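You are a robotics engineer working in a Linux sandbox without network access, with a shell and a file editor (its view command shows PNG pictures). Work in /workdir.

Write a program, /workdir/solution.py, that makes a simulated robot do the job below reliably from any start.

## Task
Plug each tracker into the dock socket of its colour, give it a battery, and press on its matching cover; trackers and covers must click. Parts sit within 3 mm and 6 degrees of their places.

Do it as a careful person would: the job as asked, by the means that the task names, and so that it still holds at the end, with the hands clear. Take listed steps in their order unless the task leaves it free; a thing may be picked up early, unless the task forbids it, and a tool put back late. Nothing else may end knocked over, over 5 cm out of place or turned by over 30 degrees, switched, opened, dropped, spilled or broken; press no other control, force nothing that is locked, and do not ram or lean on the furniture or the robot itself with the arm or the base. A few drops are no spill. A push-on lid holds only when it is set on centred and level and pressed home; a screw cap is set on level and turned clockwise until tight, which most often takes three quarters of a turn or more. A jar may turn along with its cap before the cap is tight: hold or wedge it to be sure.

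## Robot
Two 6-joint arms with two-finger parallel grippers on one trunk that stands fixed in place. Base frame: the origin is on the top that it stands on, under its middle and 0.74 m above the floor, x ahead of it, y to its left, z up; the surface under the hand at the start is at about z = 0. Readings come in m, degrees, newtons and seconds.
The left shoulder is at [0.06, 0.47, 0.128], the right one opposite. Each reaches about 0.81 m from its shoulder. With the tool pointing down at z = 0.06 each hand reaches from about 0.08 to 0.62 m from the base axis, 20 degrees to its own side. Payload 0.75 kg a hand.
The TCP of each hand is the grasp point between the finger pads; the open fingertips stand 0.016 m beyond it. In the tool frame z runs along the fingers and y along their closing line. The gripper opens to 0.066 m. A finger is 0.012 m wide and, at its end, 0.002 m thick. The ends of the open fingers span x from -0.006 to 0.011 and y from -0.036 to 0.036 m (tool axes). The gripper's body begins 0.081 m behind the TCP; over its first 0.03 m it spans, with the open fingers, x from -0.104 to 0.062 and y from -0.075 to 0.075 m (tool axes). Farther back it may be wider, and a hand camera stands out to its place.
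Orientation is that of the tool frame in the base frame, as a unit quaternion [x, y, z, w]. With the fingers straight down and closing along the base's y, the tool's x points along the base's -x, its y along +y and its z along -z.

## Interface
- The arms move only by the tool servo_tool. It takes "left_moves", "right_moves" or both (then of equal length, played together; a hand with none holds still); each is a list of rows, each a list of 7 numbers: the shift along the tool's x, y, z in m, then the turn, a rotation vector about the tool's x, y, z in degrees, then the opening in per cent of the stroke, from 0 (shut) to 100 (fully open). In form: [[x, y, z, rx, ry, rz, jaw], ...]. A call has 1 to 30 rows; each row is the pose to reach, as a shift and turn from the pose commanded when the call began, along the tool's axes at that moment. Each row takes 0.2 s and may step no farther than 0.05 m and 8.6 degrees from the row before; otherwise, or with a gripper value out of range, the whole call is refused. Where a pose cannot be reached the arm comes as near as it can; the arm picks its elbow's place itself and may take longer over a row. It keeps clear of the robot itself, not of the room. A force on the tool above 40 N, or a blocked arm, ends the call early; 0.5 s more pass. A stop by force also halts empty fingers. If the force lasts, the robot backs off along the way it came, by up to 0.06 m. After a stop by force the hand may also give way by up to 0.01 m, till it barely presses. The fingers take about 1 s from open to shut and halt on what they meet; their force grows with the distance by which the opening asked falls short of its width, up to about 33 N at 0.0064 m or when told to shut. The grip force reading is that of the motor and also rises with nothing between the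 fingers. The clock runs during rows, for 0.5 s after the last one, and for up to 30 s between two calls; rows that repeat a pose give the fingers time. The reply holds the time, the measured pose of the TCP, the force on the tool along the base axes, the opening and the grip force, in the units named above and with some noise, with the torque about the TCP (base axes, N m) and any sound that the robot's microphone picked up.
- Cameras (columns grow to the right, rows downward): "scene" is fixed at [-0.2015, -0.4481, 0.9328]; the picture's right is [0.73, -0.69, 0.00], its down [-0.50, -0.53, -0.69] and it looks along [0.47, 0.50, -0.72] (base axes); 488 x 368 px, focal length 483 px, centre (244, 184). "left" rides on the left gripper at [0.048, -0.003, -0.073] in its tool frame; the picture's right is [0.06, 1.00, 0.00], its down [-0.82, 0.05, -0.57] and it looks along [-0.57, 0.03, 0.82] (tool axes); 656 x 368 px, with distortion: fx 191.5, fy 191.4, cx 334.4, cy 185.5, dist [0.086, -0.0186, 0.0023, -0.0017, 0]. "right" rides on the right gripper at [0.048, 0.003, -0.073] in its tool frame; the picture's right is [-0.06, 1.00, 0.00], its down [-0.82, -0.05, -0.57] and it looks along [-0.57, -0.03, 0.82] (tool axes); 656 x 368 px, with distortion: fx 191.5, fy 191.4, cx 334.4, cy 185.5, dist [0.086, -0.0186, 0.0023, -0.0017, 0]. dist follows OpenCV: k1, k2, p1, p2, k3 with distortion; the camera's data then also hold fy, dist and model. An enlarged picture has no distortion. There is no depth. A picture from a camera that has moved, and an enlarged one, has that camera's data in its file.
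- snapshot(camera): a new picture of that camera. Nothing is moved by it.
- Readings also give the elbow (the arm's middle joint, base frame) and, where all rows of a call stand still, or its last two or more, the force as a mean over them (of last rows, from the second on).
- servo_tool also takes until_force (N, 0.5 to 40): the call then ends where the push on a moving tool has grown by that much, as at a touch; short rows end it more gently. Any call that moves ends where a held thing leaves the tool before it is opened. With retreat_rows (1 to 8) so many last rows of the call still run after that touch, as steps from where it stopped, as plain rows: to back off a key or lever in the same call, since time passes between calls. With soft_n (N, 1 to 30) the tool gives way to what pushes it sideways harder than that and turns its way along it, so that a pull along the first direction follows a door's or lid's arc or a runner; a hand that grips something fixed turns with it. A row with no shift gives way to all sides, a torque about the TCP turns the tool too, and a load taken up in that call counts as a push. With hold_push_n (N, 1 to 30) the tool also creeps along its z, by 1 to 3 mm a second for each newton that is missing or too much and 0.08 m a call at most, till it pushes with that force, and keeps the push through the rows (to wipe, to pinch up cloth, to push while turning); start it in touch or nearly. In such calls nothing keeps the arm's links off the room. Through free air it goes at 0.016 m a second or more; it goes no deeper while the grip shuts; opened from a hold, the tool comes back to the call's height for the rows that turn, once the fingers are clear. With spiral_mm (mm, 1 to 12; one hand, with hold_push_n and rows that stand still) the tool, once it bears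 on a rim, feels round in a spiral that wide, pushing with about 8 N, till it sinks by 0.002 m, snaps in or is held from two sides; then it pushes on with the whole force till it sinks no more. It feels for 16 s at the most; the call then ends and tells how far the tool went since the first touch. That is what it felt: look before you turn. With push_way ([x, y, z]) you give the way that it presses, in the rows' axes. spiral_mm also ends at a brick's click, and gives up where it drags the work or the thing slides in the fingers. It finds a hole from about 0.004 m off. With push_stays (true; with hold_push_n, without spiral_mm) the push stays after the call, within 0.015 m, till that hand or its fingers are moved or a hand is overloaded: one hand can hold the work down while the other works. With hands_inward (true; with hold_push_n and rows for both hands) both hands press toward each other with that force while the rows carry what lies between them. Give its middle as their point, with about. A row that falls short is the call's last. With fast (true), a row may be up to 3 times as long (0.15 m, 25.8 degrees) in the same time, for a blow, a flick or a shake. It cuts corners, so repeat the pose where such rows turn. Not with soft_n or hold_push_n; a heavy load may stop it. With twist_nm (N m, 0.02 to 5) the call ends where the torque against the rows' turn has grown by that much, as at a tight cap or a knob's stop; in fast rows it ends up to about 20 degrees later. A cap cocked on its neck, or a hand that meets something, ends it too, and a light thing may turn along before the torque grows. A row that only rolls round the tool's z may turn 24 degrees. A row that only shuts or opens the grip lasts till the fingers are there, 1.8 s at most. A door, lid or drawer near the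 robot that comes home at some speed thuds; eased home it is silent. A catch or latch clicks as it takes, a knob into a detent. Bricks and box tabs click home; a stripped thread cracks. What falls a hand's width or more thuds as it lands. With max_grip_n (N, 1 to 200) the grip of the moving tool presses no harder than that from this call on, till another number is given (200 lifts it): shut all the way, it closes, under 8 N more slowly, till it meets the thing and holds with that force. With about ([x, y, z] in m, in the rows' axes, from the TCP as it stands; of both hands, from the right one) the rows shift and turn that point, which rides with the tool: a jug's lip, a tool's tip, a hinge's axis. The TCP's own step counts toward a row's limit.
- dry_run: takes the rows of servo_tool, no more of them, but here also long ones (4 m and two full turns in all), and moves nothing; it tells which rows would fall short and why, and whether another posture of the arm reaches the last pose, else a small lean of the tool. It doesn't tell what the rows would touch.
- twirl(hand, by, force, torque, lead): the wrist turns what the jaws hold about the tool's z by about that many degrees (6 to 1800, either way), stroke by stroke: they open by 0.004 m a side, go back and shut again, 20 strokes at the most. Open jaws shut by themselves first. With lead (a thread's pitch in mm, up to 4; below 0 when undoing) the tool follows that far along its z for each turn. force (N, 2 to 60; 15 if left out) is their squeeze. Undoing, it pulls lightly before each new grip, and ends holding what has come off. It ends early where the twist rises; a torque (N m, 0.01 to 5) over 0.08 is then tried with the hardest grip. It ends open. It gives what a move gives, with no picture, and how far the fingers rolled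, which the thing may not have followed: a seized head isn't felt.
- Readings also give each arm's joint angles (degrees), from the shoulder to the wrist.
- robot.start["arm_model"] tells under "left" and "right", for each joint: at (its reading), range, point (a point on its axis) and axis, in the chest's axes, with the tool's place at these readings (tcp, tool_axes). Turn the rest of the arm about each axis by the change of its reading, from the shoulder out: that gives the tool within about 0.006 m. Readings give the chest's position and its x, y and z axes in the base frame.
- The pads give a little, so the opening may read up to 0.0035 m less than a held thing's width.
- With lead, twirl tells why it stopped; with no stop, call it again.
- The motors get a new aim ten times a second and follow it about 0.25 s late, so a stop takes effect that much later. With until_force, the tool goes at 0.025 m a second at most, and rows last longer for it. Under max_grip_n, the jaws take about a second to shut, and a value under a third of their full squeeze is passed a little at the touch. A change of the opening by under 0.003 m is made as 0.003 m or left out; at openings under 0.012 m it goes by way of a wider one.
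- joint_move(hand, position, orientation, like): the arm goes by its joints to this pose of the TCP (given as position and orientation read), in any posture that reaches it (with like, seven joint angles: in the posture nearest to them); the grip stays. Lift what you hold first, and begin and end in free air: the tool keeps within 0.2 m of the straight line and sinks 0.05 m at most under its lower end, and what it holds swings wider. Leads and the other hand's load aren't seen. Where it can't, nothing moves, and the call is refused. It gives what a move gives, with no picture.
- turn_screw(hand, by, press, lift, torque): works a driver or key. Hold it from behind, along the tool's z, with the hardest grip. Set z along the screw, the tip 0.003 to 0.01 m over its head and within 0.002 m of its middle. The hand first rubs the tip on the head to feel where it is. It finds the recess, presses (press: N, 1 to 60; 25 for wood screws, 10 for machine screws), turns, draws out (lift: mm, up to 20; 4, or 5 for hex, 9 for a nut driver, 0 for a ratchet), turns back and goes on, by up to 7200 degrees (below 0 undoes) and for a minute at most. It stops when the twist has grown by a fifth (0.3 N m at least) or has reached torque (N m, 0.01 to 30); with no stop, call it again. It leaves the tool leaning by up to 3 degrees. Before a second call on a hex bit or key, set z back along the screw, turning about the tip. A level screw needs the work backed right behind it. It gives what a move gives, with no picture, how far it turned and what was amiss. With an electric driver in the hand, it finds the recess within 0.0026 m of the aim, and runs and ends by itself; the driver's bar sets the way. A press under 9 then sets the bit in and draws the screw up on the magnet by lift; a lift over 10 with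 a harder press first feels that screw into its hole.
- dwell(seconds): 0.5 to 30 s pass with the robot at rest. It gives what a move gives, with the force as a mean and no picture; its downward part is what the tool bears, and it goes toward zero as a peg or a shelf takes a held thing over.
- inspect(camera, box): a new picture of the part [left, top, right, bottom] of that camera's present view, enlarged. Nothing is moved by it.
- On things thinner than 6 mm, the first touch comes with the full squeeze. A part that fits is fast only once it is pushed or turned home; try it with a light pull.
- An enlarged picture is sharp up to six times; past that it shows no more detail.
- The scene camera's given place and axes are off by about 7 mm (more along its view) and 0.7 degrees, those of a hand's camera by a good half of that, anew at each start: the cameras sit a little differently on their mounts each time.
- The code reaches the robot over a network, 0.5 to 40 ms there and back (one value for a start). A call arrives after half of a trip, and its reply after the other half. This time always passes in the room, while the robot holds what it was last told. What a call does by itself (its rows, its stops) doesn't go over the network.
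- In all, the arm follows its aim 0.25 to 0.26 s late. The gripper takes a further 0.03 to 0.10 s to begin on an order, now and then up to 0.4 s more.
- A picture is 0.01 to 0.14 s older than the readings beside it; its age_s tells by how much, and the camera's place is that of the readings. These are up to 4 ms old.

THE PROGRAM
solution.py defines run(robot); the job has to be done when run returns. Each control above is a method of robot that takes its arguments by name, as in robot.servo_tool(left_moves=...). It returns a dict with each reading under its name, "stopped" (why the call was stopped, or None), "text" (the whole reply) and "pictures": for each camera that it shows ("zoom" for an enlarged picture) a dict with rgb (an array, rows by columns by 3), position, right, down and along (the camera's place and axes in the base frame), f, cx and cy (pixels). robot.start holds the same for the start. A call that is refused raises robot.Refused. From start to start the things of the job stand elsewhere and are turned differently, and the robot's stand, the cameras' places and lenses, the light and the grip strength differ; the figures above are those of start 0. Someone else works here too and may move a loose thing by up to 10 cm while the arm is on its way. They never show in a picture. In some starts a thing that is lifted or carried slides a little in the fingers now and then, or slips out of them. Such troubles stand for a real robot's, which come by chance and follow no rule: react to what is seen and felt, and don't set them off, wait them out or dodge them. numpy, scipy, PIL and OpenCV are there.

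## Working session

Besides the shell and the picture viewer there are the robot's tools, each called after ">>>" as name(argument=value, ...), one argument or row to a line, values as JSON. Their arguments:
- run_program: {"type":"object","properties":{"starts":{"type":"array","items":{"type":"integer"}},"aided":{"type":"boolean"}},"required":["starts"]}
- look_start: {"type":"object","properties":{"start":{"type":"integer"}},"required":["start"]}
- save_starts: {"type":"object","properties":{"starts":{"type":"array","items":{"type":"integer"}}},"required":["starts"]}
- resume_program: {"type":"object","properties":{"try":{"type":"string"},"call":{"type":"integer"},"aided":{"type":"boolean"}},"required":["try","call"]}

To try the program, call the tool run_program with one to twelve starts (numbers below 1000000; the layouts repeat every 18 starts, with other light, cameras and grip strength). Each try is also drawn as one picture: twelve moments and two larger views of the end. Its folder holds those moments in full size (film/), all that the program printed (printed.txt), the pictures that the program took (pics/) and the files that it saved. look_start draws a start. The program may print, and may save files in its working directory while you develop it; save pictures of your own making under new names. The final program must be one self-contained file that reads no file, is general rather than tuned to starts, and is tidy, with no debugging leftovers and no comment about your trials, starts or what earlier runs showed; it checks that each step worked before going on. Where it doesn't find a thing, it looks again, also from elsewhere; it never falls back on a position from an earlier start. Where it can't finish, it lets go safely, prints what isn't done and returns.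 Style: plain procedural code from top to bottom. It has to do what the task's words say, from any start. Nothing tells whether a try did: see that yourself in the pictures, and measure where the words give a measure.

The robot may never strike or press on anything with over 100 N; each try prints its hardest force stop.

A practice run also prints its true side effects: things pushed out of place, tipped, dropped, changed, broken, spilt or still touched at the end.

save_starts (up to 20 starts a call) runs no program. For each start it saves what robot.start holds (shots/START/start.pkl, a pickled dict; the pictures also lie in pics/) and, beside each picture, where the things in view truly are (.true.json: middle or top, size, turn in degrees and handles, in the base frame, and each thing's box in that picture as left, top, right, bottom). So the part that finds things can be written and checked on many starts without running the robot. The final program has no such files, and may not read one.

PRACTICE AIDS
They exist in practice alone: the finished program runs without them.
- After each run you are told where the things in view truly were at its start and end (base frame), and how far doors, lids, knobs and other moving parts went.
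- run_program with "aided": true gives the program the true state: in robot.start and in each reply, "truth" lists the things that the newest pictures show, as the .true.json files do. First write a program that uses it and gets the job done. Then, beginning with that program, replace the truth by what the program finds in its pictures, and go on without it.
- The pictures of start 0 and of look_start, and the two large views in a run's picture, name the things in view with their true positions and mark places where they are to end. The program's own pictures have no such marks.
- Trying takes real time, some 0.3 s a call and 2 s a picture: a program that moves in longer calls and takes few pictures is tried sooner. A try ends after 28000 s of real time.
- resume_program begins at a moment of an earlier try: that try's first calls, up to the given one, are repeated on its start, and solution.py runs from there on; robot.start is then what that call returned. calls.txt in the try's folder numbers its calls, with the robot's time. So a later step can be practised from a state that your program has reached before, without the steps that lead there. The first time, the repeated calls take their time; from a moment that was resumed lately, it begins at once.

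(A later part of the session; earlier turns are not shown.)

View /workdir/view/b.png

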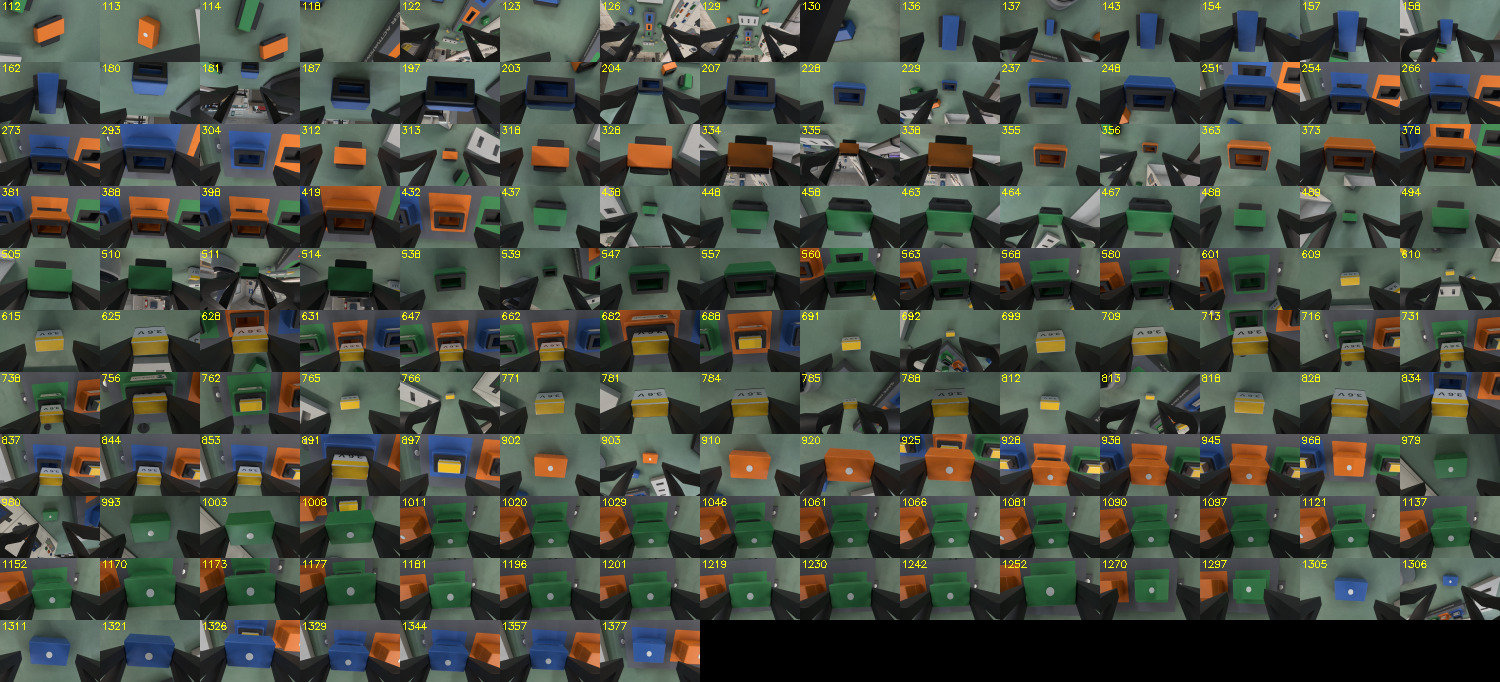

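View /workdir/view/c.png

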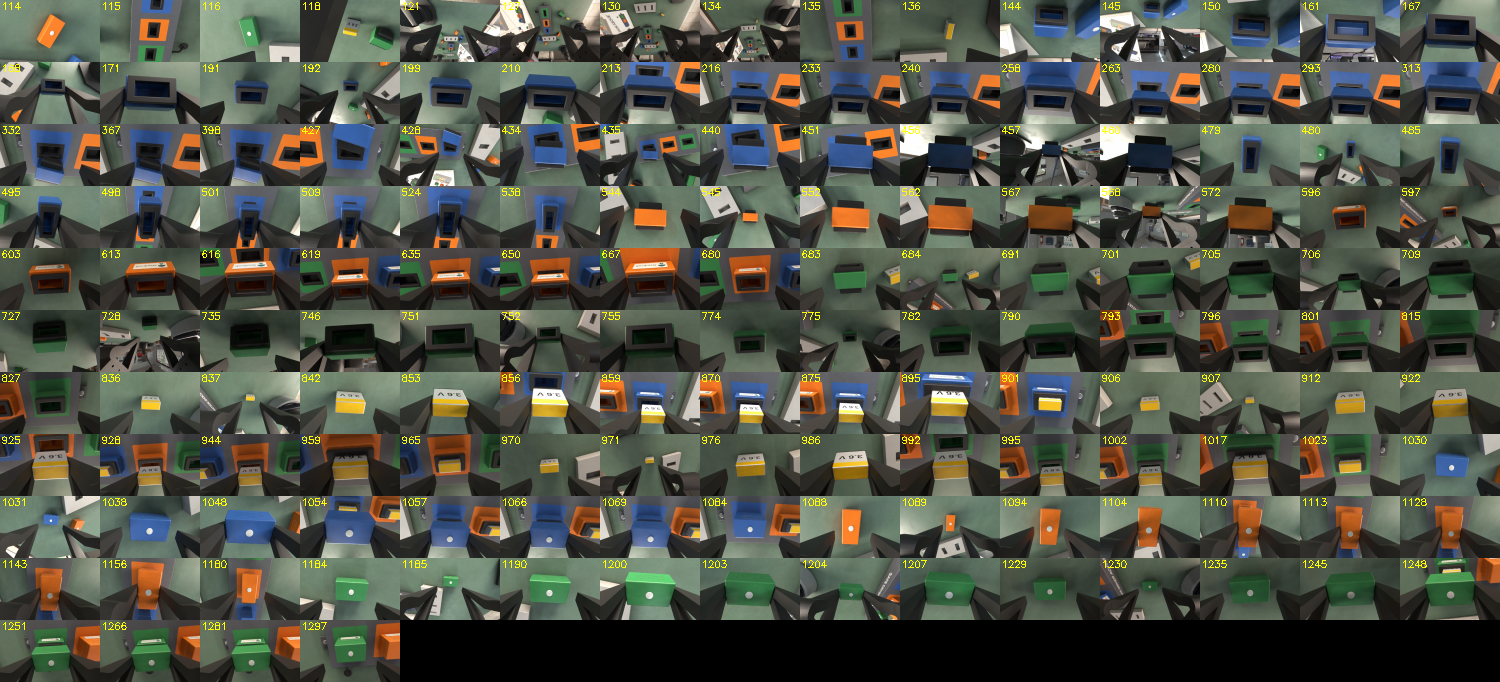

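```bash
cd /workdir && ls runs/030_start1009 && sed -n '210,430p' runs/030_start1009/calls.txt | cut -c1-200 | head -150
```

```text
calls.txt
film
film.png
pics
printed.txt
solution.py
210 247.6 s inspect
211 247.9 s dry_run
212 250.1 s servo_tool
213 250.1 s dry_run
214 252.2 s servo_tool
215 252.3 s dry_run
216 253.2 s servo_tool
217 253.3 s dry_run
218 254.2 s servo_tool
219 254.3 s dry_run
220 255.2 s servo_tool
221 255.3 s dry_run
222 256.2 s servo_tool
223 256.3 s dry_run
224 257.2 s servo_tool
225 257.2 s dry_run
226 258.2 s servo_tool
227 258.2 s inspect
228 261.8 s dry_run
229 262.9 s servo_tool
230 263.0 s dry_run
231 264.1 s servo_tool
232 264.2 s inspect
233 267.6 s dry_run
234 270.0 s servo_tool
235 270.0 s dry_run
236 272.2 s servo_tool
237 272.2 s dry_run
238 274.4 s servo_tool
239 274.4 s dry_run
240 276.6 s servo_tool
241 276.6 s dry_run
242 278.8 s servo_tool
243 278.8 s dry_run
244 280.9 s servo_tool
245 281.0 s dry_run
246 283.1 s servo_tool
247 283.2 s inspect
248 283.6 s dry_run
249 285.8 s servo_tool
250 285.8 s dry_run
251 287.9 s servo_tool
252 288.0 s dry_run
253 290.1 s servo_tool
254 290.2 s dry_run
255 292.3 s servo_tool
256 292.4 s dry_run
257 294.5 s servo_tool
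258 294.6 s dry_run
259 296.7 s servo_tool
260 296.8 s inspect
261 297.2 s dry_run
262 299.3 s servo_tool
263 299.4 s dry_run
264 301.5 s servo_tool
265 301.6 s dry_run
266 302.5 s servo_tool
267 302.6 s dry_run
268 303.5 s servo_tool
269 303.6 s dry_run
270 304.5 s servo_tool
271 304.6 s dry_run
272 305.5 s servo_tool
273 305.5 s dry_run
274 306.5 s servo_tool
275 306.5 s dry_run
276 307.5 s servo_tool
277 307.5 s dry_run
278 308.5 s servo_tool
279 308.5 s inspect
280 311.9 s dry_run
281 313.0 s servo_tool
282 313.1 s dry_run
283 314.2 s servo_tool
284 314.2 s dry_run
285 315.4 s servo_tool
286 315.4 s dry_run
287 316.6 s servo_tool
288 316.6 s dry_run
289 317.8 s servo_tool
290 317.8 s dry_run
291 319.0 s servo_tool
292 319.0 s dry_run
293 320.4 s servo_tool
294 321.5 s servo_tool
295 321.6 s dry_run
296 323.3 s servo_tool
297 323.4 s inspect
298 325.2 s servo_tool
299 325.2 s dry_run
300 326.4 s servo_tool
301 326.4 s dry_run
302 328.6 s servo_tool
303 328.6 s dry_run
304 330.8 s servo_tool
305 330.8 s dry_run
306 332.9 s servo_tool
307 333.0 s dry_run
308 335.1 s servo_tool
309 335.2 s dry_run
310 336.1 s servo_tool
311 336.2 s dry_run
312 337.1 s servo_tool
313 337.2 s dry_run
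314 338.1 s servo_tool
315 338.2 s dry_run
316 339.1 s servo_tool
317 339.2 s dry_run
318 340.1 s servo_tool
319 340.1 s dry_run
320 341.3 s servo_tool
321 341.3 s dry_run
322 342.5 s servo_tool
323 342.5 s dry_run
324 343.7 s servo_tool
325 343.7 s dry_run
326 344.9 s servo_tool
327 344.9 s dry_run
328 345.9 s servo_tool
329 345.9 s dry_run
330 347.3 s servo_tool
331 347.3 s inspect
332 348.6 s servo_tool
333 348.7 s dry_run
334 349.6 s servo_tool
335 349.7 s dry_run
336 351.8 s servo_tool
337 351.9 s dry_run
338 354.0 s servo_tool
339 354.1 s dry_run
340 356.2 s servo_tool
341 356.2 s dry_run
342 357.2 s servo_tool
343 357.2 s dry_run
344 358.2 s servo_tool
345 358.2 s dry_run
346 359.2 s servo_tool
347 359.2 s dry_run
348 360.2 s servo_tool
349 360.2 s dry_run
350 361.2 s servo_tool
351 361.2 s dry_run
352 362.1 s servo_tool
353 362.2 s dry_run
354 363.3 s servo_tool
355 363.4 s dry_run
356 364.5 s servo_tool
357 364.6 s dry_run
358 365.5 s servo_tool
359 365.6 s dry_run
```

```bash
cd /workdir && cat src/e_arm.py && cat src/b_model.py
```

```text
# ---------------------------------------------------------------- moving and looking

DEAD_BAND = np.array([0.06, 0.2, 0.25, 0.2, 0.25, 0.25])
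BACKLASH = np.array([0.6, -2.9, -1.0, 0.8, 1.1, 0.7])


def note(reply):
    """Keeps the readings of a reply and counts the clicks heard."""
    for hand, arm in ARMS.items():
        arm["read"] = pose(reply[hand + "_position"], Rotation.from_quat(reply[hand + "_orientation"]).as_matrix())
        arm["width"], arm["force"] = reply[hand + "_width"], np.array(reply[hand + "_force"])
        arm["joints"] = list(reply[hand + "_joint angles"])
        if arm["held"]:
            arm["held"]["T"] = tool(hand) @ arm["held"]["grip"]
    WORLD["time"] = reply["t"]
    WORLD["clicks"] += sum("snap" in line or "click" in line for line in reply["text"].splitlines() if line.startswith("heard"))
    return reply


def angles(hand):
    return joints(hand, ARMS[hand]["read"])


def tool(hand):
    return placed(hand, angles(hand))


def rows_to(hand, poses):
    arm = ARMS[hand]
    steps = [inverse(arm["aim"]) @ T for T in poses]
    return [[float(x) for x in (*D[:3, 3], *turn_of(D), arm["jaw"])] for D in steps]


def falls_short(robot, hand, rows):
    """Tells whether the arm would stop short of the last row, for want of reach or to keep clear of itself."""
    listed = re.search(r"short: row ([\d, ]+)", robot.dry_run(**{hand + "_moves": rows})["text"])
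    return bool(listed) and str(len(rows)) in listed[1].replace(",", " ").split()


def play(robot, hand, poses, **options):
    """Sends commanded poses, one a row; tells whether the arm has followed them to the end."""
    arm = ARMS[hand]
    for first in range(0, len(poses), 20):
        some = poses[first:first + 20]
        rows = rows_to(hand, some)
        short = some[-1] is not arm["aim"] and falls_short(robot, hand, rows)
        if short: log("  SHORT", angles(hand).round(), joints(hand, some[-1]).round())  #D
        reply = note(robot.servo_tool(**{hand + "_moves": rows}, **options))
        if short or reply["stopped"] or "spiral_mm" in options:
            arm["aim"], arm["sure"] = shifted(arm["read"], UP * 0.004), False
            return False
        arm["aim"] = some[-1]
    return True


def renew_aim(robot, hand):
    """After a stop the commanded pose is known only roughly; in free air, this sets it afresh."""
    arm = ARMS[hand]
    aim = forward(hand, angles(hand) - arm["lag"].mean(0))
    try:
        reply = note(robot.joint_move(hand=hand, position=aim[:3, 3].tolist(), like=arm["joints"],
                                      orientation=Rotation.from_matrix(aim[:3, :3]).as_quat().tolist()))
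    except robot.Refused:
        log("  REFUSED renew")  #D
        return
    log("  renewed", err(aim, arm["aim"]).round(1), err(arm["read"], aim).round(1))  #D
    arm["aim"], arm["sure"] = aim, not reply["stopped"]


def joint_path(hand, a, b, stride=0.04):
    """Joint angles from a to b, close enough together to be rows."""
    dense = forward(hand, np.linspace(a, b, 21))
    way = np.linalg.norm(np.diff(dense[:, :3, 3], axis=0), axis=1).max() * 20
    roll = np.degrees(Rotation.from_matrix(np.swapaxes(dense[:-1, :3, :3], 1, 2) @ dense[1:, :3, :3]).magnitude()).max() * 20
    return np.linspace(a, b, 1 + int(np.ceil(max(way / stride, roll / 8.0, 1))))[1:]


def straight_path(A, B, stride):
    way, roll = apart(A, B)
    count = int(np.ceil(max(way / stride, roll / 8.0, 1)))
    return [between(A, B, k / count) for k in range(1, count + 1)]


def command(robot, hand, path, rest=1):
    """Follows joint angles; each joint is asked for as much more as it lags in its direction."""
    arm = ARMS[hand]
    asked, before = joints(hand, arm["aim"]), angles(hand)
    start, poses = before, [arm["aim"]]
    for q in path:
        moves = np.abs(q - before) > DEAD_BAND
        asked = np.where(moves, q - np.where(q > before, arm["lag"][0], arm["lag"][1]), asked)
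        before = np.where(moves, q, before)
        poses += straight_path(poses[-1], forward(hand, asked), 0.049)
    if not play(robot, hand, poses[1:] + poses[-1:] * rest):
        return False
    lag, moved = angles(hand) - asked, angles(hand) - start
    last = path[-1] - (path[-2] if len(path) > 1 else start)
    for k, sign in enumerate((1, -1)):
        shown = (sign * last > DEAD_BAND) & ((sign * moved > 0.15) | (sign * (lag - arm["lag"][k]) < 0)) & arm["sure"]
        arm["lag"][k] += np.where(shown, 0.6 * np.clip(lag - arm["lag"][k], -1.5, 1.5), 0)
    return True


def glide(robot, hand, goal, stride):
    """Moves the tool in a straight line."""
    return command(robot, hand, posture(hand, np.array(straight_path(tool(hand), goal, stride))))


def corrected(hand, shift, twist=(0, 0, 0)):
    """The commanded pose after the tool has been shifted and turned a little."""
    arm, here = ARMS[hand], tool(hand)
    ends = forward(hand, posture(hand, np.array([here, shifted(here, shift)])))[:, :3, 3]
    return pose(arm["aim"][:3, 3] + ends[1] - ends[0], turn(twist) @ arm["aim"][:3, :3])


def nudge(robot, hand, shift, stride=0.004):
    goal = corrected(hand, shift)
    return play(robot, hand, straight_path(ARMS[hand]["aim"], goal, stride) + [goal])


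def arrive(robot, hand, goal, drop=0.009):
    """Backs every joint off and comes down to a commanded pose, so that friction acts the same way each time."""
    top = shifted(goal, UP * drop)
    back = forward(hand, joints(hand, top) + BACKLASH)
    poses = straight_path(ARMS[hand]["aim"], back, 0.045) + [back] + straight_path(back, top, 0.02)
    return play(robot, hand, poses + straight_path(top, goal, 0.0032) + [goal])


def settle(robot, hand, goal, spot, within):
    """Corrects the command until this point of the tool frame is where the goal has it; gives up where it is held up."""
    for step in range(7):
        here = tool(hand)
        twist = turn_of(goal[:3, :3] @ here[:3, :3].T)
        twist *= step != 1 and length(twist) > 0.7
        miss = apply(goal, spot) - apply(pose(here[:3, 3], turn(twist) @ here[:3, :3]), spot)
        log("    settle", (miss * 1000).round(1), twist.round(1))  #D
        if step and length(miss[:2]) < within and abs(miss[2]) < max(0.0015, within) and length(twist) < 1.1:
            return True
        if step > 2 and miss[2] < -0.006:
            return False
        miss -= np.clip(0.4 * miss, -0.0003, 0.0003)
        miss[2] = max(miss[2], 0.88 * miss[2])
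        if not arrive(robot, hand, corrected(hand, miss, twist)):
            return False
    return True


def sag(hand):
    """How far the tool is under its command."""
    return ARMS[hand]["aim"][2, 3] - ARMS[hand]["read"][2, 3]


def lower(robot, hand, depth, give=0.004, free=None):
    """Lowers the tool in small steps until it has gone this deep, or bears on something and falls short by about give."""
    arm, floor = ARMS[hand], tool(hand)[2, 3] - depth
    most, least = free or (sag(hand), arm["force"][2])
    while tool(hand)[2, 3] > floor and most - sag(hand) < give and arm["force"][2] - least < 2000 * give:
        if not nudge(robot, hand, -UP * 0.0028):
            break
        most, least = max(most, sag(hand) - 0.001), max(least, min(arm["force"][2], least + 1.0))
        log("    lower", round((most - sag(hand)) * 1000, 1), round((tool(hand)[2, 3] - floor) * 1000, 1), arm["force"])  #D


def feel_in(robot, hand, push):
    """Feels round for the opening under a part that bears on a rim, and pushes it in."""
    down = [float(x) for x in tool(hand)[:3, :3].T @ -UP]
    play(robot, hand, [ARMS[hand]["aim"]] * 3, hold_push_n=push, spiral_mm=4, push_way=down)
    log("    spiral", [line[-60:] for line in robot.last["text"].splitlines() if not line.startswith(("left", "right", "chest", "t:", "stop", "heard"))])  #D


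def press(robot, hand, give, limit, step=0.004):
    """Pushes down ever harder until something clicks, gives way too far or the force is at its limit, then eases off."""
    arm = ARMS[hand]
    aim, read, clicks = arm["aim"], arm["read"], WORLD["clicks"]
    for _ in range(int(0.07 / step)):
        if not nudge(robot, hand, -UP * step, stride=step / 2):
            return
        log("    press", err(arm["read"], read).round(1), arm["force"], WORLD["clicks"])  #D
        if WORLD["clicks"] > clicks or read[2, 3] - arm["read"][2, 3] > give or length(arm["force"]) > limit:
            break
    eased = shifted(aim, arm["read"][:3, 3] - read[:3, 3] + UP * 0.005)
    play(robot, hand, straight_path(arm["aim"], eased, 0.01) + [eased])


def grip(robot, hand, width):
    arm = ARMS[hand]
    arm["jaw"] = float(np.clip(100 * width / 0.066, 0, 100))
    play(robot, hand, [arm["aim"]] * 2)


def frame_for(picture, camera, points, margin):
    """The box of a camera's picture that holds these points."""
    rows, columns = picture["rgb"].shape[:2]
    if points is None:
        return [0, 0, columns, rows]
    p = apply(inverse(camera), points)
    flat = np.clip(p[:, :2] / np.maximum(p[:, 2:], 0.01), -1.8, 1.8)
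    square = np.minimum((flat ** 2).sum(1, keepdims=True), 3.5)
    k1, k2 = picture.get("dist", (0, 0))[:2]
    pixels = flat * (1 + k1 * square + k2 * square ** 2) * picture["f"] + [picture["cx"], picture["cy"]]
    half = np.maximum(np.ptp(pixels, axis=0) / 2 + margin * picture["f"] / max(p[:, 2].mean(), 0.05), 25)
    half = np.minimum(np.maximum(half, half[::-1] * [1.0, 0.5]), [columns / 2, rows / 2])
    middle = np.clip((pixels.min(0) + pixels.max(0)) / 2, half, [columns, rows] - half)
    return [int(x) for x in (*(middle - half), *(middle + half))]


def look(robot, hand, points=None, margin=0.015):
    """An undistorted picture of a hand's camera, enlarged round these points."""
    arm = ARMS[hand]
    box = frame_for(arm["lens"], tool(hand) @ arm["mount"], points, margin)
    view = view_of(robot.inspect(camera=hand, box=box)["pictures"]["zoom"], arm["tint"])
    view["joints"] = joints(hand, view["T"] @ inverse(arm["camera"]))
    view["tool"] = placed(hand, view["joints"])
    view["T"] = view["tool"] @ arm["mount"]
    view["fingers"] = [(view["tool"], finger_solids(arm["width"], margin=0.8))]
    keep(view, hand)  #D
    return view


# ---------------------------------------------------------------- the things

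COLOURS = ("blue", "orange", "green")
HANDS = ("left", "right")
DOCK_TOP = 0.035
SOCKET_PITCH = 0.085
ENTRY = {"tracker": 0.0124, "battery": 0.018, "cover": 0.0064}
SEAT_HEIGHT = {"tracker": -0.0004, "battery": 0.0116, "cover": 0.0236}

ARMS = {}
WORLD = {"dock": None, "sockets": {}, "parts": [], "fitted": [], "props": [], "failed": [], "clicks": 0, "time": 0.0}


@functools.lru_cache
def part_solids(kind, colour):
    """A part in its own frame: x along it, z up when it is fitted, the origin under its body."""
    if kind == "tracker":
        return [block(24.8, 13.8, 0.2, 23.8, colour), block(22, 11, 23.8, 30, "dark"),
                solid(trapezoid(15.5, 19.1, 7.5, -10), trapezoid(15.5, 19.1, 7.5, 0.2), "dark"),
                solid(trapezoid(14.3, 17.3, 6.2, -12), trapezoid(15.5, 19.1, 7.5, -10), "dark"),
                block(15.6, 6.7, 30, 30.05, "slot"), block(18.6, 0.05, 2.6, 16.8, "light", y=-13.8)]
    if kind == "cover":
        dot = [(4.25 * np.cos(a), 4.25 * np.sin(a)) for a in np.arange(8) * np.pi / 4]
        return [block(24.8, 13.75, 0.2, 24.8, colour), solid([(*p, 24.8) for p in dot], [(*p, 25.4) for p in dot], "light")]
    return [block(14.8, 5.8, 2, 32, "shell"), block(14.3, 5.2, 32, 32.05, "yellow"), block(14.5, 5.85, 24, 31.3, "yellow"),
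            solid(trapezoid(13.7, 13.7, 4.7, 0), trapezoid(14.8, 14.8, 5.8, 2), "dark")]


def solids_of(part):
    return part_solids(part["kind"], part["colour"])


def prop_solids():
    """The leaflet on its stand and the two holders, each with its origin under its middle."""
    wedge = [(-96, 0), (96, 0), (38, 265)]
    return [[solid([(-210, *p) for p in wedge], [(210, *p) for p in wedge], "grey")],
            [block(42.5, 100, 0, 22, "grey")], [block(30, 90, 0, 20, "grey")]]


def corners_of(part):
    return np.vstack([s["corners"] for s in solids_of(part)])


def middle_of(part):
    corners = corners_of(part)
    return apply(part["T"], (corners.min(0) + corners.max(0)) / 2)


def resting(kind, up):
    """A part's pose on the table when this axis of it points up."""
    R = swing(np.array(up, float), UP) if up[2] >= 0 else turn([180, 0, 0])
    corners = corners_of({"kind": kind, "colour": None}) @ R.T
    low, high = corners.min(0), corners.max(0)
    return pose(np.array([-(low[0] + high[0]) / 2, -(low[1] + high[1]) / 2, -low[2]]), R)


def up_axis(T):
    """The axis of a part that points up most nearly."""
    k = int(np.abs(T[2, :3]).argmax())
    return tuple(int(np.sign(T[2, k])) * (i == k) for i in range(3))


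def seat(kind, colour):
    return WORLD["dock"] @ pose([WORLD["sockets"][colour], 0, SEAT_HEIGHT[kind]])


def dock_solids(sockets):
    """The dock with its origin on the middle of its top, x along it and y away from the robot."""
    solids = [block(134.6, 49.7, -DOCK_TOP / MM, 0, "plain")]
    for colour, x in sockets.items():
        solids += [block(33.9, 30.2, 0, 0.05, colour, x / MM), block(24.4, 13, 0, 0.15, "dark", x / MM)]
    return solids


def finger_solids(width, paint="hidden", margin=0.0):
    """Both fingers in the tool frame."""
    solids = []
    for side in (1, -1):
        def section(x0, x1, y0, y1, z):
            y0, y1 = (side * (width / MM / 2 + y) for y in (y0 - margin, y1 + margin))
            return [(x0 - margin, y0, z), (x1 + margin, y0, z), (x1 + margin, y1, z), (x0 - margin, y1, z)]
        solids.append(solid(section(-1.7, 8.3, -0.1, 1.5, 16 + margin), section(-20.5, 18.9, 5.2, 24.4, -36), paint))
        solids.append(solid(section(-20.7, 26.3, 5.2, 50, -36), section(-28.7, 29.3, 8, 50, -70), "hidden"))
    return solids
```

```bash
cd /workdir && python3 - <<'EOF'
import cv2,glob,numpy as np
def mont(run,ids,out):
    T=[]
    for i in ids:
        f=glob.glob(f'runs/{run}/pics/{i:03d}_zoom.png')[0]
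        t=cv2.imread(f); t=cv2.resize(t,(400,int(400*t.shape[0]/t.shape[1])),interpolation=cv2.INTER_AREA)
        c=np.zeros((280,400,3),np.uint8); c[:min(280,t.shape[0])]=t[:280]
        cv2.putText(c,str(i),(2,14),0,.5,(0,255,255),1);T.append(c)
    T+=[T[0]*0]*(-len(T)%4)
    cv2.imwrite(out,np.vstack([np.hstack(T[k:k+4]) for k in range(0,len(T),4)]))
mont('030_start1009',[216,240,258,263,293,313,332,367],'view/b.png')
mont('030_start1014',[1011,1029,1046,1066,1081,1097,1137,1152,1170,1201,1252,1270],'view/c.png')
EOF
cat tools/full.sh; cat exp/dbg.py | head -80
```

```text
#!/bin/bash
sed 's/  */ /g; s/\[ /[/g; s/ \]/]/g' /workdir/runs/$1*/log.txt | awk -F'[[/]' -v a=${2:-0} -v b=${3:-99999} '$2>=a && $2<=b' | cut -c1-${4:-170}
import pickle,time,sys,traceback
np.set_printoptions(precision=2,suppress=True,linewidth=250)
T0=time.time();VIEWS=[];LOG=open('log.txt','w');DEV={}
def log(*a):
    r=DEV.get('robot');print(f"[{r.n}/{len(VIEWS)-1}]",*a,file=LOG,flush=True)
def brief(p): return f"{p['kind'][:3]} {p['colour'][:2]} {(p['T'][:3,3]*1000).round()} up{up_axis(p['T'])} a{p['agree']:.2f} r{p['right']:.2f} v{p['visible']:.2f} m{p['merit']:.0f} {'ok' if p['sound'] else 'POOR'}"
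def keep(view,hand):
    v=dict(view);v['rgb']=cv2.imencode('.jpg',np.clip(view['rgb']+0.5,0,255).astype(np.uint8),[1,97,cv2.IMWRITE_JPEG_SAMPLING_FACTOR,cv2.IMWRITE_JPEG_SAMPLING_FACTOR_444])[1];v['tag']=sys._getframe(2).f_code.co_name;v['hand']=hand;v['fits']=[]
    v['parts']=[dict(p) for p in WORLD['parts']];v['fitted']=[dict(p) for p in WORLD['fitted']];VIEWS.append(v)
def mark(view,p,others): VIEWS[-1]['fits'].append((p['T'],solids_of(p),others))
def dump(): pickle.dump({'views':VIEWS,'ARMS':ARMS,'WORLD':WORLD},open('state.pkl','wb'))
def err(A,B): return np.concatenate([(A[:3,3]-B[:3,3])*1000,turn_of(A[:3,:3]@B[:3,:3].T)])
class Rec:
    def __init__(s,robot,n=0): s.r=robot;s.n=n;s.start=robot.start;s.Refused=robot.Refused;DEV['robot']=s
    def __getattr__(s,k):
        f=getattr(s.r,k)
        def g(**a):
            s.n+=1;r=f(**a);s.last=r if k!='dry_run' else getattr(s,'last',r)
            if time.time()-T0>DEV.get('limit',4200): log('DEV LIMIT');raise SystemExit('dev limit')
            x=[l for l in r['text'].split('\n') if l.startswith(('heard','stopped'))]
            if x: log('!!',*[l[l.find(':')+2:][:45] for l in x])
            return r
        return g
def checkpoint(robot,name,**more):
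    A={h:{**a,'lens':{**a['lens'],'rgb':np.zeros(a['lens']['rgb'].shape[:2]+(0,),np.uint8)}} for h,a in ARMS.items()}
    pickle.dump({'n':robot.n,'ARMS':A,'WORLD':WORLD,'name':name,**more},open(f'ck_{robot.n}.pkl','wb'))
def restore(robot):
    import base64,zlib
    d=pickle.loads(zlib.decompress(base64.b64decode(STATE)));ARMS.update(d['ARMS']);WORLD.update(d['WORLD']);robot.n=d['n'];return d
main=run
def resumed(robot):
    d=restore(robot);work(robot,WORLD['done']);work(robot,WORLD['done'])
    for h in HANDS: stow(robot,h)
def run(robot):
    global T0
    robot=Rec(robot);t=T0=time.time()
    try: (resumed if 'STATE' in globals() else main)(robot)
    finally: log('real',round(time.time()-t),'cpu',round(time.process_time()));dump()
```

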